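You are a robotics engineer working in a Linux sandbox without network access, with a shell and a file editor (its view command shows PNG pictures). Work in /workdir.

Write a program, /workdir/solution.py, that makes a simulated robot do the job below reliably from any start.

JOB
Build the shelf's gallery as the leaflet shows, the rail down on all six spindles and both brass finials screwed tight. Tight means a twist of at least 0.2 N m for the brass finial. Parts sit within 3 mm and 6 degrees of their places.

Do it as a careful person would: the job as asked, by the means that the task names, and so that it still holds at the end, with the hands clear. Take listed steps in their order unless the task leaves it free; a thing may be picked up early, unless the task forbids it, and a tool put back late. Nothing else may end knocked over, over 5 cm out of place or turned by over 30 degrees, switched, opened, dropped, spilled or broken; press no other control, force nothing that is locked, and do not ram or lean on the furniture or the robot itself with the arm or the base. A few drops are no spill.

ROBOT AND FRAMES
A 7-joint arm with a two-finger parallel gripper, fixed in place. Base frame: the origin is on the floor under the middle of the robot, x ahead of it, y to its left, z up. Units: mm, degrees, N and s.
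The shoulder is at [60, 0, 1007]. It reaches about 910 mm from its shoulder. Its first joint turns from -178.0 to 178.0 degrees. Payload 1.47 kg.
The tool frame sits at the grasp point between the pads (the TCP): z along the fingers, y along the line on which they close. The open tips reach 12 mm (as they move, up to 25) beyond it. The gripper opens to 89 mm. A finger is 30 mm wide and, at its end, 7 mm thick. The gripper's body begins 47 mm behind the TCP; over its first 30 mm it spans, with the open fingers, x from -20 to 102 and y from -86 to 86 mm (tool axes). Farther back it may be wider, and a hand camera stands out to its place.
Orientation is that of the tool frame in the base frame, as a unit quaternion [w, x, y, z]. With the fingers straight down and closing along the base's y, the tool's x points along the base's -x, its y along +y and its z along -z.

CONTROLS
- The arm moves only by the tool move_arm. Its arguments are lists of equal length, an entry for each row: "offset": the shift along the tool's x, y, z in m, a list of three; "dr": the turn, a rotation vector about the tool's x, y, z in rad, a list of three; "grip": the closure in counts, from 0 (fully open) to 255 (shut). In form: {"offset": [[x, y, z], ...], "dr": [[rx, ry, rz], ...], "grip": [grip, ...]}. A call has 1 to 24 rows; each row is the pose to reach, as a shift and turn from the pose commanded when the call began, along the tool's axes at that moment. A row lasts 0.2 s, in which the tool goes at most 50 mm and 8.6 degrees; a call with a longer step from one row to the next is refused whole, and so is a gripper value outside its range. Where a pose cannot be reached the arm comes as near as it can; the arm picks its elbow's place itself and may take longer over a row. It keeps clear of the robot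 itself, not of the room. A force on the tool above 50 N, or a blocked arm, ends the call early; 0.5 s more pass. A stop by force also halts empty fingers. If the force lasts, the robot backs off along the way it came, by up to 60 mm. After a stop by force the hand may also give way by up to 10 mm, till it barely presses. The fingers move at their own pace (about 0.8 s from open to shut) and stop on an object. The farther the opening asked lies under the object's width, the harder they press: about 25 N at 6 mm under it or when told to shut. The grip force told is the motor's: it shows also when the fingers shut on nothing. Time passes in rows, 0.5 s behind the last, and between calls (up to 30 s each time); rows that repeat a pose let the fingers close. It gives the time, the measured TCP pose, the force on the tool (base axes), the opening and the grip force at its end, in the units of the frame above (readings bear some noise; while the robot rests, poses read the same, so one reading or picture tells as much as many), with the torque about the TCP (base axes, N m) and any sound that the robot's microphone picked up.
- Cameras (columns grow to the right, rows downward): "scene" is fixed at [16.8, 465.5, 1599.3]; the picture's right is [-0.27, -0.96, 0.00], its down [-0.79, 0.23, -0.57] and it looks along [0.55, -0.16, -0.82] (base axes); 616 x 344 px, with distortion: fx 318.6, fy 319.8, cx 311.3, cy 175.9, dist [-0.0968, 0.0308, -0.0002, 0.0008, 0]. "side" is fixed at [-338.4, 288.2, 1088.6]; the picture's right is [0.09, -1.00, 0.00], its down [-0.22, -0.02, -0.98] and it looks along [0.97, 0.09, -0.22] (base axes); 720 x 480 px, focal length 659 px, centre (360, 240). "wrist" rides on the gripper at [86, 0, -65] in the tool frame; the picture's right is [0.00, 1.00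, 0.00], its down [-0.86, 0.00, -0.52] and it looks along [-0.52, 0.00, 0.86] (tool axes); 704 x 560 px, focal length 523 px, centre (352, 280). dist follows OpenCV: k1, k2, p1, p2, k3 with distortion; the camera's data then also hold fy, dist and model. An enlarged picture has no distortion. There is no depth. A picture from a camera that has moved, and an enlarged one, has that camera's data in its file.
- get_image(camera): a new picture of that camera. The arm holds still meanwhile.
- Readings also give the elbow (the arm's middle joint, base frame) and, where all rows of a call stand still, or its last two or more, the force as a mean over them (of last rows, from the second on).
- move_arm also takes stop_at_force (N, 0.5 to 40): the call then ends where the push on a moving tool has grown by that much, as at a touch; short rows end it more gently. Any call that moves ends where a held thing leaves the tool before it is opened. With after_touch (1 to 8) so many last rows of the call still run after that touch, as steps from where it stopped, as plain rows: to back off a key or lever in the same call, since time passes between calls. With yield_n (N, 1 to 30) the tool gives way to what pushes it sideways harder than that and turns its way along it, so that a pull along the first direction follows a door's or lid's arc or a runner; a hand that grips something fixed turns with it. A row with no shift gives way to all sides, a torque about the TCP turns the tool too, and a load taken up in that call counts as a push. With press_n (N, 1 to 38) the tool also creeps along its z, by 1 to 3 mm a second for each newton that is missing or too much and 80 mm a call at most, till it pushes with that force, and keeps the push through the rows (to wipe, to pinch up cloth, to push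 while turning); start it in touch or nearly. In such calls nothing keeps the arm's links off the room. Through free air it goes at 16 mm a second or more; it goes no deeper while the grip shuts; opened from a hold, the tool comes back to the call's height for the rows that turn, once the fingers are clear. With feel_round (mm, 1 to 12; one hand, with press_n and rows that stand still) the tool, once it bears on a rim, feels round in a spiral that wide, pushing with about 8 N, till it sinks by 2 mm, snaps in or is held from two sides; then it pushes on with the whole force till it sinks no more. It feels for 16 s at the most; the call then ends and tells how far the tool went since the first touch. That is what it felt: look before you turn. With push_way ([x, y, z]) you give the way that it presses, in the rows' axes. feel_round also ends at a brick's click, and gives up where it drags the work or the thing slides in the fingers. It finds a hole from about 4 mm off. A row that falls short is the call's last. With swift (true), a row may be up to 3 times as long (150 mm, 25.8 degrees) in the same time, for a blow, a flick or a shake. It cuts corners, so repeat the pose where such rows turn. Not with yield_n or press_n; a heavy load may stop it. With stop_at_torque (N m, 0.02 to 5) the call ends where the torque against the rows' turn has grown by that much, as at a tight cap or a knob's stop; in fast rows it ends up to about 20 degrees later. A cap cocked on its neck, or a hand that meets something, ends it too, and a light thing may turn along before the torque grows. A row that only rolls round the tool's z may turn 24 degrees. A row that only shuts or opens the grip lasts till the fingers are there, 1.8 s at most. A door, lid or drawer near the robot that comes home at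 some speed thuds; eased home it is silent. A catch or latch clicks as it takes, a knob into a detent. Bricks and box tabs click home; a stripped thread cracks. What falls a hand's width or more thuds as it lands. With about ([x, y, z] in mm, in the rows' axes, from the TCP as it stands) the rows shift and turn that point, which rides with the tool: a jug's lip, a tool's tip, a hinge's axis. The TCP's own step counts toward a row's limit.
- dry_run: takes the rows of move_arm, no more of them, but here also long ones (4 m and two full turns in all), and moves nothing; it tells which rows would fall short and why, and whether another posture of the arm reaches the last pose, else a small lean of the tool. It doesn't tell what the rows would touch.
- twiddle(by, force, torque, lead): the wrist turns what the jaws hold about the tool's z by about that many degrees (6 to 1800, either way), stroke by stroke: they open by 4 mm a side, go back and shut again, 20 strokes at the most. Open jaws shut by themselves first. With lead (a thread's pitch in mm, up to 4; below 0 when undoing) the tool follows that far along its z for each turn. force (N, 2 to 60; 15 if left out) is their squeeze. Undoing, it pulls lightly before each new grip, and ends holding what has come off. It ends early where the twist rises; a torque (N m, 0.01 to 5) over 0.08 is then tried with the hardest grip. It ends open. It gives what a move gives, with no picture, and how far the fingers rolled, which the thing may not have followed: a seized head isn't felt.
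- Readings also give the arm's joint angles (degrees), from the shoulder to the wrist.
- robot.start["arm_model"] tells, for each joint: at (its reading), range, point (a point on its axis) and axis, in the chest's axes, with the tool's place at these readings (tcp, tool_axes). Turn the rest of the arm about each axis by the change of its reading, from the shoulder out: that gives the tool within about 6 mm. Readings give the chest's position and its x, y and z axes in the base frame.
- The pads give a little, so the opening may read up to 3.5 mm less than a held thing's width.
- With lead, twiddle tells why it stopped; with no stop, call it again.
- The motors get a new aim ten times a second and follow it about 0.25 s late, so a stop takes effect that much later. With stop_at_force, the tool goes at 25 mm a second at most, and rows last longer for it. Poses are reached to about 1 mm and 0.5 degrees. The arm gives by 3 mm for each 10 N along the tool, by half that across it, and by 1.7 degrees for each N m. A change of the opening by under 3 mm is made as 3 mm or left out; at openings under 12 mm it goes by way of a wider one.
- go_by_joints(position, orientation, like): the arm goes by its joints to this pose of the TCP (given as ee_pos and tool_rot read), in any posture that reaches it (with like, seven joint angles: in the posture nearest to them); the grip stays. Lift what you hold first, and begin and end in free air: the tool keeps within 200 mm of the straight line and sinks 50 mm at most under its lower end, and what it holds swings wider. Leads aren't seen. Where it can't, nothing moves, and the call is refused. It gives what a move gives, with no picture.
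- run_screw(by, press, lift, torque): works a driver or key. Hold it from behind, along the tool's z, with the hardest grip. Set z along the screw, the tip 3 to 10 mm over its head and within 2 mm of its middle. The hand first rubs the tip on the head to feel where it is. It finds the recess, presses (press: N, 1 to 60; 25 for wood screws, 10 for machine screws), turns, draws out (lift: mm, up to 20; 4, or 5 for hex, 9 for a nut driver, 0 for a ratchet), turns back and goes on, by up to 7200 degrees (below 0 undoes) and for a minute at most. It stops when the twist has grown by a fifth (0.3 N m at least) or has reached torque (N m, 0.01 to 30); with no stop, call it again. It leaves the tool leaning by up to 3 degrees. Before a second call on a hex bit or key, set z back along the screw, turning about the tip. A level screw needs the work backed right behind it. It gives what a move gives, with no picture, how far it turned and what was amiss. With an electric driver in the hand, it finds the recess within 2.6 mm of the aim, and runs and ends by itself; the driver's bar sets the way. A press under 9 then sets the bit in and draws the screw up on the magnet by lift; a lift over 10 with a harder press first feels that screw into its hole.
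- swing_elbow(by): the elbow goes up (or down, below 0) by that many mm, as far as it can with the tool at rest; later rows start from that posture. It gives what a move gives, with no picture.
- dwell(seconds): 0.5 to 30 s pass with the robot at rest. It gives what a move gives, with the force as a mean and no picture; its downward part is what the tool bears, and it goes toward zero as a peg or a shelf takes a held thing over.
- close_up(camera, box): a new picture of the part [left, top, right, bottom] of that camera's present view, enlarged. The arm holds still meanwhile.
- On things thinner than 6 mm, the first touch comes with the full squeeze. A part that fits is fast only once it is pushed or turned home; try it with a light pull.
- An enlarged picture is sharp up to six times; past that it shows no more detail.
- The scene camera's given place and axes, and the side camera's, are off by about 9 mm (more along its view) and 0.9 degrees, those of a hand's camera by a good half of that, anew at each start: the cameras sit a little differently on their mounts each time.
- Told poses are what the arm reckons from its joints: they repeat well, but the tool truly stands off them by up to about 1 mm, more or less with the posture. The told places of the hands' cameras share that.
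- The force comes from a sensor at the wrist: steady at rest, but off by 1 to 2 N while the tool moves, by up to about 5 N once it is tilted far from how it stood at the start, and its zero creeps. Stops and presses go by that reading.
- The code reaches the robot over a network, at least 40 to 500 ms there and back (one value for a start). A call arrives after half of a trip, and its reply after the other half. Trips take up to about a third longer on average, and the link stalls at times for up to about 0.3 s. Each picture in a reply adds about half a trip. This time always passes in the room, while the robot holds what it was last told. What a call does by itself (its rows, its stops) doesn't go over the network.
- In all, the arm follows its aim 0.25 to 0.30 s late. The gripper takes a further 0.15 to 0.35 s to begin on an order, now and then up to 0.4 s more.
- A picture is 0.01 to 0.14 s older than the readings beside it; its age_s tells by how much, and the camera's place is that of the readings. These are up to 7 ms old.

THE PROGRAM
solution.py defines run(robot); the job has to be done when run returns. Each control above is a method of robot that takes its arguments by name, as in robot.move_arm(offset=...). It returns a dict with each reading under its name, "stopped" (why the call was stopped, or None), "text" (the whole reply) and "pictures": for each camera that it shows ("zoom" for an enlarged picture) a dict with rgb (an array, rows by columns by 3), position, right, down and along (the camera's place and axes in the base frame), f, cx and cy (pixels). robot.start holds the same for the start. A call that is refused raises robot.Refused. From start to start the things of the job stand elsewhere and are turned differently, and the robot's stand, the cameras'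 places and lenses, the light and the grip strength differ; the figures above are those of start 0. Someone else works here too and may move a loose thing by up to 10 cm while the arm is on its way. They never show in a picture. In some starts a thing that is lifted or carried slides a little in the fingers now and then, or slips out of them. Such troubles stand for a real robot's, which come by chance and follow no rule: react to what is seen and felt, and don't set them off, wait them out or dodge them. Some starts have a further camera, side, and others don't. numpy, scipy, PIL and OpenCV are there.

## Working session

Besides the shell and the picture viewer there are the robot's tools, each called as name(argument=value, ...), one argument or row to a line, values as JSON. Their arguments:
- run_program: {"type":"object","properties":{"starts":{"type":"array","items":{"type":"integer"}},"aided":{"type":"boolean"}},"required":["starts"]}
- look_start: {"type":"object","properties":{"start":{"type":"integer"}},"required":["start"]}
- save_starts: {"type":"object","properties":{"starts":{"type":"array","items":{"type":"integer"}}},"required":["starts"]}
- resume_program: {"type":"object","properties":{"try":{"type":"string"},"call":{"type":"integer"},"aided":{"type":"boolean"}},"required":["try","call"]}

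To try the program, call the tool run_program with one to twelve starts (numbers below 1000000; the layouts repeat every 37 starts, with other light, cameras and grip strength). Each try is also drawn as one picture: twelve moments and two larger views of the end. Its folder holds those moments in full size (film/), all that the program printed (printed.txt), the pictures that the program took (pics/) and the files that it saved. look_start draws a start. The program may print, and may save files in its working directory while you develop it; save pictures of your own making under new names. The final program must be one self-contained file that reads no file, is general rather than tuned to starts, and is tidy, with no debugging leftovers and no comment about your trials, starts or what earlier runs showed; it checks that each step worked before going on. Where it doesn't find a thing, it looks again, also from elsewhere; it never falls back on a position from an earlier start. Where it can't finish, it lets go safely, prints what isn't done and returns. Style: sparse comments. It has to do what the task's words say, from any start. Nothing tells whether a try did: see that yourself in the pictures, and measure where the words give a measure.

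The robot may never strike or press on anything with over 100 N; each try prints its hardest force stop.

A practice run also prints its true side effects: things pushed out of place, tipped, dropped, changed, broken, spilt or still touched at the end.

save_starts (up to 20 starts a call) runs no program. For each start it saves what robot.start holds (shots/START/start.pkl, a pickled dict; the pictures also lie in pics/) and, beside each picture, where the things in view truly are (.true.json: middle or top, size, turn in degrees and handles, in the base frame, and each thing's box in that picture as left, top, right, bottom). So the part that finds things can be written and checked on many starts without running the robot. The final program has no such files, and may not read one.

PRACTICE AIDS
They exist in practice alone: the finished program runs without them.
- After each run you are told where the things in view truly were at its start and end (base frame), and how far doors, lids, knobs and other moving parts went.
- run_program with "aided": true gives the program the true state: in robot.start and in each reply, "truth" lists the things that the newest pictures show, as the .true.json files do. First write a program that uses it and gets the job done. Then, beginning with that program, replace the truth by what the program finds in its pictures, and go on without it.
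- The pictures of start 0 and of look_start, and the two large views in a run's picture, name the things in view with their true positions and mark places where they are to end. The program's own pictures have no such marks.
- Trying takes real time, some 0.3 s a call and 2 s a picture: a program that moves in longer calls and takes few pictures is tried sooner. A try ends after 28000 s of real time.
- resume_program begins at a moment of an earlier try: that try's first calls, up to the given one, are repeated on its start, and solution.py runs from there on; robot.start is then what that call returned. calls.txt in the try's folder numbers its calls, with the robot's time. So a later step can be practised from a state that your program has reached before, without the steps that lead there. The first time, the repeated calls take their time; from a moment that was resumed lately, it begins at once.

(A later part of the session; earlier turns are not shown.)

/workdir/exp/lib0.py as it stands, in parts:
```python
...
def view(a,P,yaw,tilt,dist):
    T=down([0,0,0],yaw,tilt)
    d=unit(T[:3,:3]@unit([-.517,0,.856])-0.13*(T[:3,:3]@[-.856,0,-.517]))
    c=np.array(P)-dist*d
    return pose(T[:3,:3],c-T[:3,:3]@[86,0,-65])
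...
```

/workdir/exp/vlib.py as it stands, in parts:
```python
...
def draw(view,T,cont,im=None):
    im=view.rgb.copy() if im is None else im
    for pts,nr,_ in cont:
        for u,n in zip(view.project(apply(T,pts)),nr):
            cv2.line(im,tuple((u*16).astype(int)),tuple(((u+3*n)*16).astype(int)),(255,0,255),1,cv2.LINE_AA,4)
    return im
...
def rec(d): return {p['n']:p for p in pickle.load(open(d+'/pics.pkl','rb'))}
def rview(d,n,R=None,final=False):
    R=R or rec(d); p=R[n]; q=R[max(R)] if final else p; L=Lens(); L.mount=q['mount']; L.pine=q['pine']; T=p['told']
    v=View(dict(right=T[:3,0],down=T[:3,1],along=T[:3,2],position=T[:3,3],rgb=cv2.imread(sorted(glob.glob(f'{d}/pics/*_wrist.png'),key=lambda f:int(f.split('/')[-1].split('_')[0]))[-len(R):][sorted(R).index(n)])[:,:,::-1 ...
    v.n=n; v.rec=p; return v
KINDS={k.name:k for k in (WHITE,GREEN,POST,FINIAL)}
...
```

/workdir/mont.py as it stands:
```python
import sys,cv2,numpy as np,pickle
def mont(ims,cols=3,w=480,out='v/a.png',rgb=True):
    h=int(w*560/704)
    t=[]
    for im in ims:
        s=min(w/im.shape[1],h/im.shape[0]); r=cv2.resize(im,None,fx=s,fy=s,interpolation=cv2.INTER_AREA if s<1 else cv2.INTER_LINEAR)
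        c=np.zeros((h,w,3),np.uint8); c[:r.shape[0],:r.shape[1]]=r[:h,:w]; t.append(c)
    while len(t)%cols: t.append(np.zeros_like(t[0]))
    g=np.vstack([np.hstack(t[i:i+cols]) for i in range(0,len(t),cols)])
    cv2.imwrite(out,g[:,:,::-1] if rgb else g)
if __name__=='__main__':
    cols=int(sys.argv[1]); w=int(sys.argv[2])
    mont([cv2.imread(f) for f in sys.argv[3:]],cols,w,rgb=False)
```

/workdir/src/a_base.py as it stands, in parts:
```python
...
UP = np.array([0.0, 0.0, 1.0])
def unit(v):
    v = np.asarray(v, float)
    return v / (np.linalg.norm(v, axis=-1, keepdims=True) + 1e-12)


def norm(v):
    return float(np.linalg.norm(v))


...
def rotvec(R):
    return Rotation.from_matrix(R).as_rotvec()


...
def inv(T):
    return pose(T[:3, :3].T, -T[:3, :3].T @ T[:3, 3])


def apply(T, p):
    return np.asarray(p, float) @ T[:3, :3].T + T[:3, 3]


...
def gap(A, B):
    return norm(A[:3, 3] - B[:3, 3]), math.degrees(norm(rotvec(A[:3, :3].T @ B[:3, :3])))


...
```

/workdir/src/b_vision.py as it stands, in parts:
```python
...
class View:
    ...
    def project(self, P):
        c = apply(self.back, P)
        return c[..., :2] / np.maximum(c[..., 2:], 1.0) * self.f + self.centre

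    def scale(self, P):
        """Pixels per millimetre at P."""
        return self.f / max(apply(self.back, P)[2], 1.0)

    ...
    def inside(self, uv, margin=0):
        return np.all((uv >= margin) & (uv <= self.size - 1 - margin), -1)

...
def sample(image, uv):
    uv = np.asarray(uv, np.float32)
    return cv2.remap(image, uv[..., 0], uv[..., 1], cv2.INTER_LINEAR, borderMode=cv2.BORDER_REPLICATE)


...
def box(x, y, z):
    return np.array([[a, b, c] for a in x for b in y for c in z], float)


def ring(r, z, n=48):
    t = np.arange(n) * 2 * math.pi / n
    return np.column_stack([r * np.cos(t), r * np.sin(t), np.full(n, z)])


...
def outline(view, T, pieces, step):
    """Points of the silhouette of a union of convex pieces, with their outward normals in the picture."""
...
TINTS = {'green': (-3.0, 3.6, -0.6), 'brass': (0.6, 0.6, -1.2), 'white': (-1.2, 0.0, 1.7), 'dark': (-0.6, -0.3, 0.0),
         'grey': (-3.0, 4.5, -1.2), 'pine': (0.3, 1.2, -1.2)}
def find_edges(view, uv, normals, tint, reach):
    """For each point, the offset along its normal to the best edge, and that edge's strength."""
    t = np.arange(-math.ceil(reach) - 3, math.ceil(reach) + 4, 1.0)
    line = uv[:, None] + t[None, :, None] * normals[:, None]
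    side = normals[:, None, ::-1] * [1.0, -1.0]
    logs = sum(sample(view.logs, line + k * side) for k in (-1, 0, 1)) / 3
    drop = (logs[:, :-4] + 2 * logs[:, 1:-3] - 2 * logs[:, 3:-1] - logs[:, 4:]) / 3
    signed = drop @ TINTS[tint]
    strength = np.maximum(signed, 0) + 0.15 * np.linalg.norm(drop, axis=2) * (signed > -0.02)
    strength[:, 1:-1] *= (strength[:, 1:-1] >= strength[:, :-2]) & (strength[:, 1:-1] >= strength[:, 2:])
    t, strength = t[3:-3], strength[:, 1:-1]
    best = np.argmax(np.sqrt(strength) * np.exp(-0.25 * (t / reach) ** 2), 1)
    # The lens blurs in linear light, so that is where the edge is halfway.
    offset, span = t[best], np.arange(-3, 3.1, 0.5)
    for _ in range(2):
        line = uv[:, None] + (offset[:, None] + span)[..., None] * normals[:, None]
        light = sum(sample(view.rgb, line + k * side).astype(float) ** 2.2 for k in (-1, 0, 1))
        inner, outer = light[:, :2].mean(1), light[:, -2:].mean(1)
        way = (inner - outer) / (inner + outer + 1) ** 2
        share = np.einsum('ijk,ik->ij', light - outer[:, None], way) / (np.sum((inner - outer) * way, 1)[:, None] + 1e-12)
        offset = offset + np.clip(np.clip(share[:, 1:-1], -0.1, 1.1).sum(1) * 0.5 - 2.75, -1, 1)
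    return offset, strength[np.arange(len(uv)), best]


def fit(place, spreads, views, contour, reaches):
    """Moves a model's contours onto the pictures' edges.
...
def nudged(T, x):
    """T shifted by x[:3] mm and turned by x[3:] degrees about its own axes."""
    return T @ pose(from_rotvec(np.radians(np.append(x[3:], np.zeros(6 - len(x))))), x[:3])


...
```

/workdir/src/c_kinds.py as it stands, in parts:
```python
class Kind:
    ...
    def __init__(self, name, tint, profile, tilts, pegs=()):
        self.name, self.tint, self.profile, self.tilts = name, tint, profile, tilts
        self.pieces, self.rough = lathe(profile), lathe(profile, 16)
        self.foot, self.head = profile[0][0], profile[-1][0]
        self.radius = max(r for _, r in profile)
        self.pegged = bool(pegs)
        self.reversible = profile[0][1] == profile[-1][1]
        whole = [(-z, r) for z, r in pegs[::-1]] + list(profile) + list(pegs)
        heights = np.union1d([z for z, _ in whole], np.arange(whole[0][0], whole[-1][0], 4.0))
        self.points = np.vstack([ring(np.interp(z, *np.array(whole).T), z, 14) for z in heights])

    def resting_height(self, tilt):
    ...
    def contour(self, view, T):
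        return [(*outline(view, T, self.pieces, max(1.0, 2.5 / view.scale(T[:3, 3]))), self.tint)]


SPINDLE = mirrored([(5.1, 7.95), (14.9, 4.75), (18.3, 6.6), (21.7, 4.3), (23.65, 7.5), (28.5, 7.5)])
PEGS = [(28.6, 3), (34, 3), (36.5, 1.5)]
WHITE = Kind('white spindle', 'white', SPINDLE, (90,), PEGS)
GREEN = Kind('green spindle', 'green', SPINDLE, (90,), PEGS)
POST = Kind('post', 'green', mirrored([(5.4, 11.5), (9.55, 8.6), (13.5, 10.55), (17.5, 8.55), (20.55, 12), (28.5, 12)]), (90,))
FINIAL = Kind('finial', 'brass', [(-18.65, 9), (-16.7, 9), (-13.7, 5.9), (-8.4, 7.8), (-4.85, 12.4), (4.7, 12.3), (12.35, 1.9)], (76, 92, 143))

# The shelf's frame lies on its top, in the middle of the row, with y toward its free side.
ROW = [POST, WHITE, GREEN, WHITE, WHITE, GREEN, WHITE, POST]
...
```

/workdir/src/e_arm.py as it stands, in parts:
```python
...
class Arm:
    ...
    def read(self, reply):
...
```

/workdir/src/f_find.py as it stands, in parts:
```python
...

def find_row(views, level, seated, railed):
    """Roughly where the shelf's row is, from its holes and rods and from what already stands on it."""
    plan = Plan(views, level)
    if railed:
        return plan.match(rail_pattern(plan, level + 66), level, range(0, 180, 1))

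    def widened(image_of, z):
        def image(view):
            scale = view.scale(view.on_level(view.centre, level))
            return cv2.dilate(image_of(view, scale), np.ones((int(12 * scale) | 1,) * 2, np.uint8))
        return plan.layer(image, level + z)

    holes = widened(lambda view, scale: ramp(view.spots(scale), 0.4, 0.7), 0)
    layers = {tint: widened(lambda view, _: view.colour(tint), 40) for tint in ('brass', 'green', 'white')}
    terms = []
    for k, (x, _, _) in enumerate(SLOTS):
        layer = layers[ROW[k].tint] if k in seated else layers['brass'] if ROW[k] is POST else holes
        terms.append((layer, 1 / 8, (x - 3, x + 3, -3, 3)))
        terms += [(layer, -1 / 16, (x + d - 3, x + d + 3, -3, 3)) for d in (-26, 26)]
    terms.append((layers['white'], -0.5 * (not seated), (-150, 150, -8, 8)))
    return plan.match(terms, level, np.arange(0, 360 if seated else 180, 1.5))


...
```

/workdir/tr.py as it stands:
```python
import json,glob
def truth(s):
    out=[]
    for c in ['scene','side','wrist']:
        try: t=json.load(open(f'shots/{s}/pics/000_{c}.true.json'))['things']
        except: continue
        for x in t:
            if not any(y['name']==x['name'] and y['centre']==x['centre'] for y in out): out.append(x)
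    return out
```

```bash
cd /workdir && cut -c1-210 runs/012_start9/log.txt | sed -n 3,200p | grep -v "^  File\|^    *[~^]"
```

```text
> stand_row
  > inspect green spindle@[195.1 455.2 786.7]/0
  < inspect green spindle@[195.2 455.4 786.9]/0 share 0.82 d [ 0.03 -0.01  0.02] r [ 0.04  0.02 -0.  ] [33, 35] 12s
  > seat green spindle@[195.2 455.4 786.9]/0 2
    < grasp (5.19 G(psi0 lean0 x0 open29.9 w16))  
    > take green spindle@[195.2 455.4 786.9]/0 G(psi0 lean0 x0 open29.9 w16)
      #36 move_arm 2  p [286.7 417.3 877.1] F [-0.3  0.4 -0.3] w 29.9 
      hover fit share 0.82 d [ 0.05 -0.47 -0.32] r [0.03 0.09 0.  ] [39]
      > close_on T[195.3 454.9 802.9] z[ 0.  0. -1.] G(psi0 lean0 x0 open29.9 w16) arr
        #40 move_arm 1  p [195.1 455.5 857.9] F [ 0.  -0.2 -0.1] w 29.9 
        #41 move_arm 17 {'stop_at_force': 4.0} p [195.  454.8 802.4] F [-0.2  0.3  0.1] w 29.9 
        #42 move_arm 2  p [195.2 454.9 802.7] F [ 0.5 -0.2  0.3] w 15.7 
      #43 move_arm 7  p [194.6 454.8 857.3] F [-0.5 -0.1 -0.2] w 15.7 
    > line_up . 30.00
      > carry ((0 T[373.  269.  789.9] z[0. 0. 1.])) 30.00
      < carry T[373.  269.  789.9] z[0. 0. 1.]  7s
      < measure_hold False share 0.80 d [ 1.08 -0.12 -0.8 ] r [0.23 0.47 0.  ] [47] 
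      < track_shelf True share 0.70 d [ 0.03 -0.17  1.02] r [ 0.    0.   -0.03] [47] 
    < line_up T[374.1 269.5 807.8] z[-0.01  0.   -1.  ]  8s
    #48 move_arm 1  p [374.3 269.2 821.7] F [ 0.1 -0.3 -0.2] w 15.7 
    #49 move_arm 10 {'stop_at_force': 6} p [374.2 269.1 808. ] F [-0.2 -0.1  0.3] w 15.7 
    > let_go 75
      #50 move_arm 2  p [374.2 269.1 808. ] F [-0.1 -0.2  0.3] w 23.2 
      #51 move_arm 5  p [373.9 268.9 883. ] F [-0.4 -0.1 -0.3] w 23.2 
  > inspect white spindle@[224.5 542.7 787.1]/0
  < inspect white spindle@[223.8 542.7 787.2]/0 share 0.78 d [ 0.    0.01 -0.01] r [0.02 0.01 0.  ] [53, 55] 7s
  > seat white spindle@[223.8 542.7 787.2]/0 1
    < grasp (21.34 G(psi0 lean0 x0 open29.9 w16))  
    > take white spindle@[223.8 542.7 787.2]/0 G(psi0 lean0 x0 open29.9 w16)
      #56 move_arm 2  p [128.2 520.3 877.3] F [-1.   0.4  0.4] w 30.4 
      hover fit share 0.75 d [ 0.38 -0.04  0.18] r [-0.34  0.17  0.  ] [59]
      > close_on T[224.2 542.7 803.7] z[-0.  0. -1.] G(psi0 lean0 x0 open29.9 w16) arr
        #60 move_arm 1  p [224.2 542.4 859.1] F [-0.5 -0.2  0.2] w 30.4 
        #61 move_arm 16 {'stop_at_force': 4.0} p [224.6 542.5 803.6] F [-0.7 -0.3  0.3] w 30.4 
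        #62 move_arm 2  p [224.6 542.6 803.9] F [-0.7 -0.1  0.4] w 15.7 
      #63 move_arm 7  p [223.8 542.7 858.2] F [-0.3 -0.7 -0.2] w 15.7 
    > line_up . 30.00
      > carry ((0 T[334.6 304.  790.9] z[0. 0. 1.])) 30.00
      < carry T[334.6 304.  790.9] z[0. 0. 1.]  7s
      < measure_hold False share 0.45 d [ 8.58  0.13 -2.55] r [-0.46 10.7   0.  ] [67] 
      < track_shelf True share 0.63 d [-0.09 -1.22 -0.22] r [ 0.    0.   -0.31] [67] 
    < line_up T[334.9 303.6 806.2] z[-0.01 -0.   -1.  ]  8s
    #68 move_arm 1  p [335.2 303.6 819.9] F [-0.3 -0.4  0.2] w 15.7 
    #69 move_arm 10 {'stop_at_force': 6} p [335.  303.9 806.9] F [0.1 0.  0.5] w 15.7 stopped in row 10: the force on the tool changed by as much as was asked; the commanded pose now lies on the row's line, as 
    > let_go 75
      #70 move_arm 2  p [335.1 303.8 806.9] F [-0.1 -0.1  0.1] w 23.2 
      #71 move_arm 5  p [335.7 303.9 881.9] F [-0.2 -0.1  0. ] w 23.2 
  > inspect white spindle@[647.9  32.1 787.3]/0
  < inspect white spindle@[648.3  32.  787. ]/0 share 0.85 d [ 0.01 -0.03 -0.11] r [ 0.01  0.01 -0.  ] [73, 75] 6s
  > seat white spindle@[648.3  32.  787. ]/0 6
    < grasp (3.95 G(psi-0 lean0 x0 open29.9 w16))  
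    > take white spindle@[648.3  32.  787. ]/0 G(psi-0 lean0 x0 open29.9 w16)
      #76 move_arm 2  p [653.5 -66.1 878. ] F [-1.1 -0.1  0.6] w 30.4 
      hover fit share 0.87 d [0.24 0.18 0.35] r [0.05 0.33 0.  ] [80]
      > close_on T[648.5  32.2 803.7] z[ 0.  0. -1.] G(psi-0 lean0 x0 open29.9 w16) arr
        #81 move_arm 1  p [648.2  32.2 858.4] F [ 0.  -0.2 -0.1] w 30.4 
        #82 move_arm 16 {'stop_at_force': 4.0} p [648.5  32.5 803.2] F [-0.2 -0.1 -0.1] w 30.4 
        #83 move_arm 2  p [648.7  32.5 803.5] F [-0.3 -0.1  0.2] w 15.7 
      #84 move_arm 7  p [648.6  32.5 859.4] F [-0.2 -0.4 -0.3] w 15.7 
    > line_up . 30.00
      > carry ((0 T[525.  127.1 789.6] z[0. 0. 1.])) 30.00
      < carry T[525.  127.1 789.6] z[0. 0. 1.]  6s
      < measure_hold True share 0.52 d [-14.43  -0.16   2.06] r [ -0.18 -17.53   0.  ] [88] 
      < track_shelf True share 0.73 d [0.05 0.48 0.28] r [0.   0.   0.42] [88] 
      > carry ((0 T[526.  128.1 790.1] z[0. 0. 1.])) 30.00
      < carry T[526.  128.1 790.1] z[0. 0. 1.]  
      < measure_hold False share 0.50 d [-3.21 -0.02  0.37] r [ 0.06 -7.13 -0.  ] [90] 
      < track_shelf True share 0.84 d [0.15 0.92 0.32] r [ 0.    0.   -0.31] [90] 
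    < line_up T[518.2 127.8 791.5] z[ 0.02  0.01 -1.  ]  11s
    #91 move_arm 1  p [520.8 128.3 811.7] F [-0.3 -0.3  9.6] w 15.7 
    ! seat the arm was stopped: fell short
  ! stand_row the arm was stopped: fell short

    def main(job): job.run()
    self.stand_row()
    try: r=f(*a,**k)
    self.seat(scene.inspect(part), k)
    try: r=f(*a,**k)
    arm.go(shifted(tool, (entry + 6) * UP))
    raise Trouble('the arm was stopped: ' + self.stopped)
<run_path>.Trouble: the arm was stopped: fell short

END calls 91 pics 28 real 163 cpu 28
```

```bash
cd /workdir && cut -c1-170 runs/012_start16/log.txt | sed -n 3,260p | grep -v "^  File\|^    *[~^]\|> \(carry\|close_on\|line_up\|let_go\|take\)\|< \(carry\|line_up\)" | sed 's/^ *//; s/move_arm //; s/stop_at_force/sf/' | tail -125
```

```text
> stand_row
> inspect green spindle@[176.9 509.2 787.5]/0
< inspect green spindle@[176.9 508.7 787.2]/0 share 0.79 d [ 0.   -0.01 -0.03] r [0.04 0.03 0.  ] [33, 36] 15s
> seat green spindle@[176.9 508.7 787.2]/0 2
< grasp (4.94 G(psi-0 lean0 x0 open29.9 w16))  
#37 2  p [262.  472.9 866.5] F [0.1 0.3 0.2] w 30.5 
hover fit share 0.87 d [-0.06 -0.34  0.26] r [-0.18 -0.21 -0.  ] [41]
#42 1  p [176.8 508.2 858.9] F [0.2 0.  0. ] w 30.5 
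#43 16 {'sf': 4.0} p [176.7 508.8 803.8] F [ 0.1 -0.2  0. ] w 30.5 
#44 2  p [176.7 508.9 804.2] F [-0.1 -0.1  0.3] w 15.9 
#45 7  p [176.4 508.7 859.1] F [ 0.1  0.1 -0.4] w 15.9 
< measure_hold False share 0.86 d [ 1.08 -0.43 -0.96] r [ 0.06  0.48 -0.  ] [49] 
< track_shelf True share 0.78 d [-0.15 -0.52  0.84] r [0.   0.   0.09] [49] 
#50 1  p [362.1 405.9 822.6] F [-0.2 -0.5  0. ] w 15.9 
#51 10 {'sf': 6} p [361.8 405.4 808.2] F [-0.1 -0.2 -0.2] w 15.9 
#52 2  p [361.8 405.4 808.4] F [-0.1 -0.2 -0.2] w 22.4 
#53 5  p [362.  405.3 883.8] F [ 0.1 -0.2  0.1] w 22.4 
> inspect white spindle@[170.2 600.7 787.3]/0
< inspect white spindle@[169.9 600.5 787.2]/0 share 0.92 d [ 0.01 -0.   -0.03] r [ 0.01 -0.01  0.  ] [55, 58] 8s
> seat white spindle@[169.9 600.5 787.2]/0 1
< grasp (3.93 G(psi-0 lean0 x0 open29.9 w16))  
#59 2  p [ 77.8 590.7 866.8] F [-0.4 -0.2  0. ] w 29.7 
hover fit share 0.91 d [-0.2  -0.35  0.15] r [-0.05  0.2  -0.  ] [63]
#64 1  p [169.6 600.5 858.4] F [ 0.  -0.2  0. ] w 29.7 
#65 16 {'sf': 4.0} p [169.4 600.5 803.5] F [ 0.  -0.3  0.3] w 29.7 
#66 2  p [169.4 600.6 803.7] F [-0.2 -0.4  0.3] w 15.9 
#67 7  p [169.4 599.8 858.3] F [ 0.  -0.3 -0.3] w 15.9 
< measure_hold False share 0.39 d [ 1.32  0.61 -0.34] r [-0.5   9.61  0.  ] [71] 
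< track_shelf True share 0.80 d [ 0.54 -0.68  0.39] r [0.   0.   0.08] [71] 
#72 1  p [321.6 438.5 820.3] F [ 0.  -0.1 -0.2] w 15.9 
#73 10 {'sf': 6} p [322.2 439.1 807. ] F [ 0.   0.  -0.1] w 15.9 
#74 2  p [322.2 439.1 807. ] F [ 0.1 -0.2  0.1] w 22.4 
#75 5  p [320.4 438.9 881.5] F [-0.1 -0.2 -0.3] w 22.4 
> inspect white spindle@[127.6 558.1 787.5]/0
< inspect white spindle@[127.4 558.1 787.3]/0 share 0.92 d [ 0.    0.   -0.01] r [ 0.01  0.01 -0.  ] [77, 79] 6s
> seat white spindle@[127.4 558.1 787.3]/0 3
< grasp (2.86 G(psi0 lean0 x0 open29.9 w16))  
#80 2  p [107.6 564.6 908.3] F [-0.1 -0.3  0.1] w 29.7 
hover fit share 0.95 d [ 0.16 -0.08  0.38] r [-0.02  0.07 -0.  ] [83]
#84 1  p [127.4 558.4 858.8] F [-0.2 -0.4 -0.1] w 29.7 
#85 16 {'sf': 4.0} p [127.3 557.8 804. ] F [ 0.  -0.4  0. ] w 29.7 
#86 2  p [127.3 557.8 804. ] F [-0.1 -0.3 -0.1] w 15.1 
#87 7  p [127.7 557.7 859.2] F [ 0.1 -0.2 -0.1] w 15.1 
< measure_hold True share 0.29 d [10.36  0.68 -3.78] r [-0.08 14.69  0.  ] [91] 
< track_shelf True share 0.60 d [-0.45  0.27  0.23] r [0.   0.   0.09] [91] 
< measure_hold True share 0.52 d [ 6.87  0.33 -7.33] r [-0.47  6.11 -0.  ] [93] 
< track_shelf True share 0.76 d [ 0.2  -0.48  0.26] r [ 0.    0.   -0.25] [93] 
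< measure_hold False share 0.72 d [ 0.04  0.03 -0.32] r [0.35 0.51 0.  ] [97] 
< track_shelf True share 0.91 d [-0.   -0.11  0.56] r [ 0.    0.   -0.05] [97] 
#98 1  p [407. 346. 836.] F [ 0.4 -0.6 -0.4] w 15.1 
#99 10 {'sf': 6} p [407.2 346.2 821.5] F [ 0.4 -0.1  0. ] w 15.1 
#100 2  p [407.2 346.2 821.7] F [ 0.3 -0.1 -0.1] w 23.2 
#101 5  p [408.8 345.9 896.9] F [ 0.   0.  -0.2] w 23.2 
> inspect white spindle@[611.8 134.1 787. ]/0
< inspect white spindle@[611.2 133.5 786.7]/0 share 0.88 d [-0.   -0.02 -0.03] r [0.   0.01 0.  ] [103, 106] 7s
> seat white spindle@[611.2 133.5 786.7]/0 6
< grasp (3.23 G(psi0 lean0 x-0 open29.9 w16))  
#107 2  p [604.7  41.7 866.6] F [ 0.2  0.1 -0.1] w 30.5 
hover fit share 0.81 d [ 0.33 -0.12  1.4 ] r [-0.27  0.18  0.  ] [111]
#112 1  p [611.4 133.5 858.6] F [-0.1 -0.2  0.2] w 30.5 
#113 16 {'sf': 4.0} p [611.8 133.7 804. ] F [ 0.1 -0.5  0.1] w 30.5 
#114 2  p [611.7 133.7 804.1] F [ 0.1 -0.8  0.1] w 15.7 
#115 7  p [611.3 133.5 859.7] F [ 0.  -0.4 -0.5] w 15.7 
< measure_hold True share 0.39 d [-3.2   0.07 -1.68] r [ 0.01 -1.68 -0.  ] [119] 
< track_shelf True share 0.77 d [-0.22  0.47  0.21] r [0.   0.   0.02] [119] 
< measure_hold False share 0.51 d [ 3.2   0.16 -2.91] r [0.7  5.26 0.  ] [121] 
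< track_shelf True share 0.59 d [ 0.14 -0.4  -0.08] r [0.   0.   0.13] [121] 
#122 1  p [501.7 255.5 825.7] F [ 0.3 -0.1  0.2] w 15.7 
#123 10 {'sf': 6} p [501.1 254.9 811.3] F [-0.1 -0.3 -0.1] w 15.7 
#124 2  p [501.  254.8 811.3] F [ 0.  -0.2 -0.1] w 23.5 
#125 5  p [501.4 254.3 885.9] F [-0.1 -0.1 -0.2] w 23.5 
> inspect white spindle@[666.2 157.9 786.9]/0
< inspect white spindle@[666.3 157.8 787.1]/0 share 0.78 d [ 0.   -0.01 -0.05] r [-0.01  0.01 -0.  ] [127, 130] 9s
> seat white spindle@[666.3 157.8 787.1]/0 4
< grasp (3.87 G(psi0 lean0 x0 open29.9 w16))  
#131 2  p [637.   70.2 866.6] F [ 0.4  0.1 -0.1] w 30.5 
hover fit share 0.86 d [ 0.16 -0.07  1.02] r [-0.13  0.51  0.  ] [135]
#136 1  p [666.5 157.9 858.4] F [ 0.1 -0.7 -0.2] w 30.5 
#137 16 {'sf': 4.0} p [666.4 157.9 804.6] F [ 0.3 -0.2 -0.2] w 30.5 
#138 2  p [666.4 157.9 804.7] F [ 0.2 -0.4 -0.1] w 15.7 
#139 7  p [666.2 158.  859.6] F [ 0.1 -0.6 -0.3] w 15.7 
< measure_hold True share 0.38 d [ 3.13  0.69 -3.  ] r [ 0.28  0.56 -0.  ] [143] 
< track_shelf True share 0.59 d [0.19 0.4  0.32] r [0.   0.   0.16] [143] 
< measure_hold True share 0.40 d [-5.2   0.04  4.02] r [-1.33 -0.11 -0.  ] [145] 
< track_shelf True share 0.61 d [-0.19 -0.41  0.11] r [ 0.    0.   -0.24] [145] 
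< measure_hold True share 0.36 d [ 4.85 -0.72 -5.91] r [ 1.68 -1.74  0.  ] [149] 
< track_shelf True share 0.88 d [0.   0.21 0.63] r [ 0.    0.   -0.06] [149] 
! line_up it keeps sliding in the fingers
! seat it keeps sliding in the fingers
! stand_row it keeps sliding in the fingers
^^
self.stand_row()
try: r=f(*a,**k)
self.seat(scene.inspect(part), k)
try: r=f(*a,**k)
tool = self.line_up(lambda: scene.place_of(k), entry + 22)
try: r=f(*a,**k)
raise Trouble('it keeps sliding in the fingers')
<run_path>.Trouble: it keeps sliding in the fingers

END calls 149 pics 40 real 272 cpu 39
```

```bash
cd /workdir && grep -m1 "stopped in row" runs/012_start9/log.txt | cut -c100-; cat > /tmp/t.py <<'E'
exec(open('exp/vlib.py').read())
ims=[]
for d,n in (('runs/012_start9',47),('runs/012_start9',67),('runs/012_start9',88),('runs/012_start16',49),('runs/012_start16',91),('runs/012_start16',143)):
    v=rview(d,n); k=KINDS[v.rec['kind']]; T=v.tool@v.rec['hold']
    im=draw(v,T,k.contour(v,T)); 
    ims.append(np.hstack([v.rgb[130:480,262:442],im[130:480,262:442]]))
mont(ims,3,620)
E
python3 /tmp/t.py
```

```text
w 10: the force on the tool changed by as much as was asked; the commanded pose now lies on the row's line, as far along as the tool got
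```

View /workdir/v/a.png

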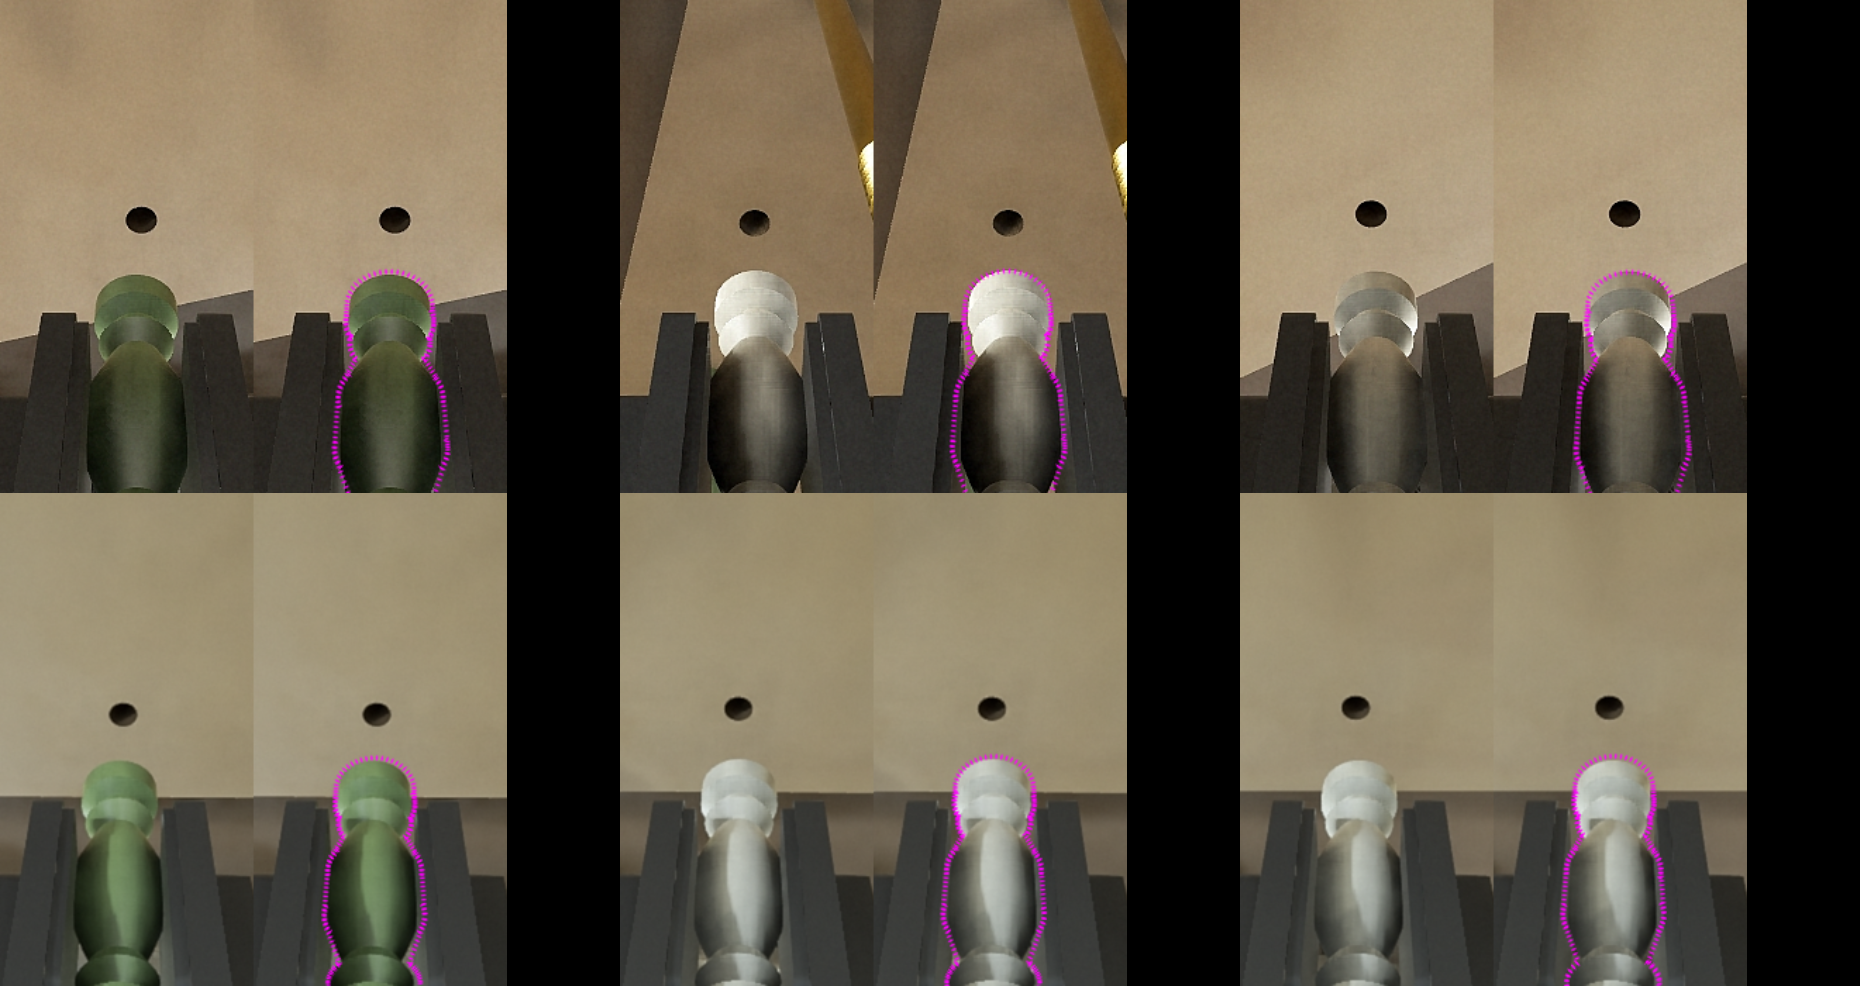

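```bash
cd /workdir && cat > /tmp/t.py <<'E'
exec(open('exp/vlib.py').read())
ims=[]
for d,n in (('runs/012_start9',67),('runs/012_start9',88),('runs/012_start16',49),('runs/012_start16',143)):
    v=rview(d,n); k=KINDS[v.rec['kind']]; T=v.tool@v.rec['hold']
    S=3; u0,v0=282,300
    im=cv2.resize(((v.rgb[v0:,u0:u0+140]/255.)**.6*255).astype(np.uint8),None,fx=S,fy=S,interpolation=cv2.INTER_CUBIC)
    for z,r in k.profile:
        P=ring(r,z,60); P=P[(P[:,0]<0.3*r)&(P[:,1]>0)]
        for u in (v.project(apply(T,P))-[u0,v0]+.5)*S-.5: cv2.circle(im,tuple((u*16).astype(int)),20,(255,0,255),-1,cv2.LINE_AA,4)
    ims.append(im)
cv2.imwrite('v/a.png',np.hstack(ims)[:,:,::-1])
E
python3 /tmp/t.py
```

```text
(no output)
```

View /workdir/v/a.png

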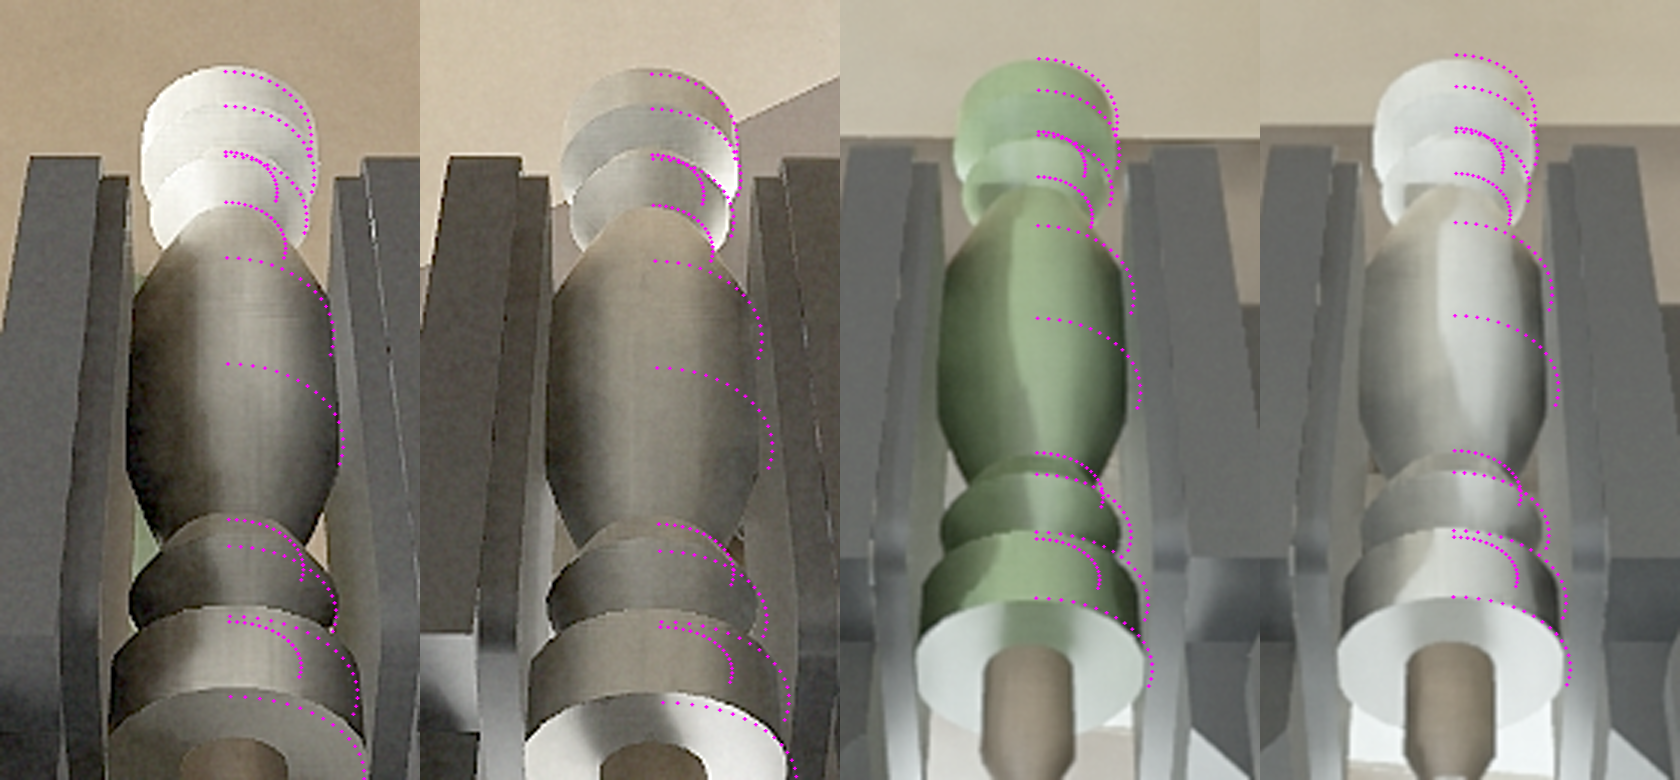

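```bash
cd /workdir && python3 - <<'E'
p='/workdir/src/b_vision.py'; s=open(p).read()
s=s.replace('''    signed = drop @ TINTS[tint]
''','''    signed = drop @ TINTS[tint] if tint else 0.4 * np.linalg.norm(drop, axis=2)
''')
s=s.replace('''"""For each point, the offset along its normal to the best edge, and that edge's strength."""''','''"""For each point, the offset along its normal to the best edge, and that edge's strength; with no tint any edge counts."""''')
open(p,'w').write(s)
p='/workdir/src/c_kinds.py'; s=open(p).read()
s=s.replace('''        heights = np.union1d([z for z, _ in whole], np.arange(whole[0][0], whole[-1][0], 4.0))
        self.points = np.vstack([ring(np.interp(z, *np.array(whole).T), z, 14) for z in heights])
''','''        self.whole = np.array(whole).T
        heights = np.union1d(self.whole[0], np.arange(whole[0][0], whole[-1][0], 4.0))
        self.points = np.vstack([ring(np.interp(z, *self.whole), z, 14) for z in heights])
        slopes = np.degrees(np.arctan2(*np.diff(profile, axis=0).T[::-1]))
        bends = np.abs(np.diff(np.concatenate([[90], slopes, [-90]])))
        self.rings = np.vstack([ring(r, z, int(4 * r)) for (z, r), bend in zip(profile, bends) if bend > 38])
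''')
s=s.replace('''max(1.0, 2.5 / view.scale(T[:3, 3]))), self.tint)]
''','''max(1.0, 2.5 / view.scale(T[:3, 3]))), self.tint)]

    def creases(self, view, T):
        """The sharp rings and the outline, as they show in any light."""
        rays = unit(apply(inv(T), view.eye) - self.rings)
        probes = self.rings[:, None] + rays[:, None] * np.geomspace(0.6, 40, 16)[:, None]
        buried = np.linalg.norm(probes[..., :2], axis=2) < np.interp(probes[..., 2], *self.whole, 0, 0) - 0.05
        points = self.rings[~buried.any(1) & view.inside(view.project(apply(T, self.rings)), 4)]
        along = view.project(apply(T, points + 0.01 * np.cross(UP, points))) - view.project(apply(T, points))
        return [(points, unit(along)[:, ::-1] * [1, -1], None), (*outline(view, T, self.pieces, 2.5), None)]
''')
open(p,'w').write(s)
p='/workdir/src/f_find.py'; s=open(p).read()
s=s.replace('''def find_row(''','''def fit_held(view, kind, hold):
    """A part's pose in the fingers and the share of its edges that show; it may have slid or swung from hold."""
    def fitted(start, spreads):
        T, share = fit(lambda x: view.tool @ nudged(start, x), spreads, [view], kind.creases, (0.9, 0.6, 0.4))
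        return inv(view.tool) @ T, share

    slopes = [cv2.Sobel(view.logs, cv2.CV_32F, *d) for d in ((1, 0), (0, 1))]
    slides = box(np.arange(-8, 8.1, 0.8), [0], np.arange(-16, 16.1, 0.8))
    rated = []
    for deg in np.arange(-40, 41, 2.5):
        start = nudged(hold, [0, 0, 0, 0, deg])
        points, normals, _ = kind.creases(view, view.tool @ start)[0]
        uv = view.project(apply(view.tool @ start, points + slides[:, None]))
        edge = np.linalg.norm(sum(sample(g, uv) * n[:, None] for g, n in zip(slopes, normals.T)), axis=2)
        score = np.sum(np.minimum(edge, 0.5) * view.inside(uv), 1) / max(len(points), 1)
        rated.append((score.max(), nudged(start, slides[score.argmax()])))
    options = [fitted(start, (2, 0.5, 2, 0.7, 4)) for _, start in sorted(rated, key=lambda r: -r[0])[:4]]
    still, share = fitted(hold, (0.4, 0.5, 0.4, 0.5, 0.7))
    moved = max(options, key=lambda o: o[1])
    fit_held.q=(share,moved[1],inv(hold)@still,inv(hold)@moved[0])
    return moved if moved[1] > share + 0.06 else (still, share)


def find_row(''')
open(p,'w').write(s)
E
cat > /tmp/t.py <<'E'
exec(open('exp/vlib.py').read())
print([ (k.name,sorted(set(k.rings[:,2]))) for k in (WHITE,POST,FINIAL)])
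for d,n in [('runs/012_start9',n) for n in (47,67,88)]+[('runs/012_start16',n) for n in (49,71,91,119,143)]:
    v=rview(d,n); k=KINDS[v.rec['kind']]; t0=time.time()
    for x in ([0,0,0],[2,0,-5,0,8]):
        H,sh=fit_held(v,k,nudged(v.rec['hold'],x)); a,b,A,B=fit_held.q; D=inv(v.rec['hold'])@H
        print(n,k.name[0],'%.2f %.2f'%(a,b),D[:3,3],np.degrees(rotvec(D[:3,:3])),'free',B[:3,3],np.degrees(rotvec(B[:3,:3]))[1].round(1),'%.1fs'%(time.time()-t0))
E
python3 /tmp/t.py
```

```text
[('white spindle', [np.float64(-28.5), np.float64(-23.65), np.float64(-21.7), np.float64(-18.3), np.float64(-14.9), np.float64(14.9), np.float64(18.3), np.float64(21.7), np.float64(23.65), np.float64(28.5)]), ('post', [np.float64(-28.5), np.float64(-20.55), np.float64(-17.5), np.float64(-13.5), np.float64(-9.55), np.float64(9.55), np.float64(13.5), np.float64(17.5), np.float64(20.55), np.float64(28.5)]), ('finial', [np.float64(-18.65), np.float64(-16.7), np.float64(-13.7), np.float64(-4.85), np.float64(4.7)])]
47 g 0.82 0.86 [ 0.3  -0.14  0.07] [0.24 0.08 0.  ] free [ 1.58 -0.11 -1.24] 0.9 0.5s
47 g 0.58 0.86 [ 1.58 -0.11 -1.24] [ 0.22  0.94 -0.01] free [-0.93 -0.11  3.66] -7.1 0.9s
67 w 0.82 0.85 [-0.15  0.33 -0.48] [ 0.08 -0.05  0.  ] free [ 0.58  0.35 -1.27] 0.3 0.5s
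67 w 0.51 0.54 [ 2.02  0.38 -5.09] [ 0.01  7.51 -0.  ] free [ 5.02  0.33 -0.6 ] -34.8 0.9s
88 w 0.81 0.88 [ 1.33 -0.27 -2.17] [ 0.36  1.01 -0.02] free [ 1.33 -0.27 -2.17] 1.0 0.5s
88 w 0.50 0.87 [ 1.5  -0.27 -2.34] [ 0.36  1.15 -0.02] free [-0.86 -0.27  2.57] -6.9 0.9s
49 g 0.79 0.85 [ 0.38 -0.43 -0.2 ] [ 0.12 -0.05  0.  ] free [ 1.58 -0.43 -1.45] 0.7 0.5s
49 g 0.48 0.85 [ 1.92 -0.44 -1.8 ] [ 0.05  0.92 -0.  ] free [-0.53 -0.44  3.16] -7.1 1.1s
71 w 0.78 0.77 [ 0.09 -0.44 -0.  ] [-0.21 -0.11 -0.  ] free [ 0.15 -0.44 -0.05] -0.1 0.5s
71 w 0.41 0.77 [-0.07 -0.44  0.15] [-0.19 -0.22 -0.  ] free [-2.76 -0.44  4.82] -8.2 1.0s
91 w 0.80 0.81 [ 0.31 -0.28 -0.21] [-0.08 -0.18  0.  ] free [ 0.65 -0.28 -0.54] -0.0 0.5s
91 w 0.43 0.81 [ 0.68 -0.28 -0.57] [-0.08  0.02  0.  ] free [-1.92 -0.28  4.21] -8.0 1.0s
119 w 0.75 0.80 [ 0.24 -0.35 -0.47] [ 0.15 -0.39  0.  ] free [ 1.45 -0.39 -1.68] 0.3 0.5s
119 w 0.45 0.80 [ 0.98 -0.38 -1.2 ] [ 0.17  0.   -0.  ] free [-1.54 -0.38  3.62] -8.0 1.0s
143 w 0.79 0.81 [ 0.57 -0.22 -0.26] [ 0.01 -0.49  0.  ] free [ 1.18 -0.23 -0.83] -0.2 0.5s
143 w 0.45 0.82 [ 1.2  -0.23 -0.85] [ 0.02 -0.18  0.  ] free [-1.37 -0.23  3.99] -8.2 0.9s
```

```bash
cd /workdir && python3 - <<'E'
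p='/workdir/src/f_find.py'; s=open(p).read()
old=s[s.index("    slopes = [cv2.Sobel"):s.index("    still, share = fitted(hold")]
new='''    slopes = [cv2.Sobel(cv2.GaussianBlur(view.logs.mean(2), (0, 0), 0.9), cv2.CV_32F, *d) for d in ((1, 0), (0, 1))]
    slides = box(np.arange(-8, 8.1, 0.7), [0], np.arange(-16, 16.1, 0.7))
    rated = []
    for deg in np.arange(-40, 41, 2.5):
        start = nudged(hold, [0, 0, 0, 0, deg])
        points, (nu, nv) = [a.T for a in kind.creases(view, view.tool @ start)[0][:2]]
        uv = view.project(apply(view.tool @ start, points.T + slides[:, None]))
        du, dv = (sample(g, uv) for g in slopes)
        edge = np.clip(np.abs(du * nu + dv * nv) - 1.5 * np.abs(du * nv - dv * nu), 0, 0.15)
        score = np.mean(edge * view.inside(uv), 1)
        rated.append((score.max(), nudged(start, slides[score.argmax()])))
    options = [fitted(start, (2, 0.5, 2, 0.7, 4)) for _, start in sorted(rated, key=lambda r: -r[0])[:8]]
'''
s=s.replace(old,new); open(p,'w').write(s)
E
cat > /tmp/t.py <<'E'
exec(open('exp/vlib.py').read())
res={}
L=[('runs/012_start9',n) for n in (47,67,88)]+[('runs/012_start16',n) for n in (49,71,91,119,143)]
for d,n in L:
    v=rview(d,n); k=KINDS[v.rec['kind']]; t0=time.time(); H0=v.rec['hold']
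    T,sh=fit(lambda x:v.tool@nudged(H0,x),(2,.5,2,.7,4),[v],lambda v,T:k.creases(v,T)[:1],(.9,.6,.4)); D=inv(v.tool@H0)@T
    o=[]
    for x in ([2,0,-5,0,8],[0,0,8,0,0],[-3,0,3,0,-20]):
        H,s2=fit_held(v,k,nudged(H0,x)); o.append(np.round(gap(H,H0),1))
    print(n,'crease only %.2f'%sh,D[:3,3],np.degrees(rotvec(D[:3,:3])),*o)
    T,sh=fit(lambda x:v.tool@nudged(H0,x),(.15,.5,.15,.7,.2),[v],k.creases,(.9,.6,.4))
    for j,(P,N,_) in enumerate(k.creases(v,T)):
        uv=v.project(apply(T,P)); off,st=find_edges(v,uv,N,None,2.5)
        Jz=np.sum((v.project(apply(T,P+[0,0,.01]))-uv)*N,1)/.01; Jr=np.sum((v.project(apply(T,P+.01*unit(P*[1,1,0])))-uv)*N,1)/.01
        for p,a,b,c,s in zip(P,Jz,Jr,off,st):
            if s>.04: res.setdefault((j,round(p[2],1) if j==0 else round(p[2]/6)*6),[]).append((a,b,c))
for key in sorted(res):
    A=np.array(res[key]); x=least_squares(lambda x:np.append(A[:,:2]@x-A[:,2],x*(.5 if key[0]==0 else [30,.5])),[0,0],loss='soft_l1',f_scale=.4).x; print(key,len(A),x)
E
python3 /tmp/t.py
```

```text
47 crease only 0.85 [ 0.68 -0.12 -0.28] [ 0.23  0.33 -0.  ] [1.5 0.7] [2.  0.9] [1.5 0.7]
67 crease only 0.86 [-0.07  0.31 -0.54] [ 0.13 -0.01  0.  ] [1.4 0.4] [0.9 0.1] [0.9 0.2]
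88 crease only 0.86 [ 0.26 -0.33 -1.03] [0.26 0.31 0.  ] [2.  0.8] [2.1 0.8] [2.1 0.9]
49 crease only 0.85 [ 0.57 -0.42 -0.34] [ 0.14 -0.04 -0.  ] [1.9 0.6] [2.6 0.9] [1.5 0.4]
71 crease only 0.78 [ 0.07 -0.46  0.02] [-0.18 -0.14 -0.  ] [0.4 0.3] [0.5 0.2] [0.6 0.2]
91 crease only 0.84 [ 0.47 -0.28 -0.38] [-0.09 -0.09  0.  ] [1.  0.1] [1.9 0.4] [1.5 0.3]
119 crease only 0.84 [ 0.98 -0.38 -1.21] [0.16 0.   0.  ] [2.2 0.3] [1.7 0.2] [1.7 0.2]
143 crease only 0.85 [ 1.12 -0.23 -0.79] [-0.01 -0.2   0.  ] [1.5 0.2] [1.7 0.1] [1.8 0. ]
(0, np.float64(-28.5)) 116 [-0.05 -0.02]
(0, np.float64(-23.6)) 123 [0.09 0.06]
(0, np.float64(-21.7)) 24 [2.16 1.16]
(0, np.float64(-18.3)) 122 [ 0.26 -0.07]
(0, np.float64(-14.9)) 55 [ 0.72 -0.22]
(0, np.float64(14.9)) 61 [-0.22 -0.3 ]
(0, np.float64(18.3)) 127 [-0.35 -0.15]
(0, np.float64(23.6)) 118 [-0.23 -0.12]
(0, np.float64(28.5)) 164 [-0.06 -0.09]
(1, -30) 77 [-0.    0.02]
(1, -24) 82 [0.   0.04]
(1, -18) 69 [0.   0.02]
(1, -12) 15 [ 0.   -0.31]
(1, -6) 88 [-0.03 -0.21]
(1, 0) 48 [ 0.   -0.45]
(1, 6) 99 [ 0.21 -0.45]
(1, 12) 27 [-0.   -0.24]
(1, 18) 100 [-0.2  -0.16]
(1, 24) 81 [-0.09 -0.07]
(1, 30) 47 [ 0.02 -0.15]
```

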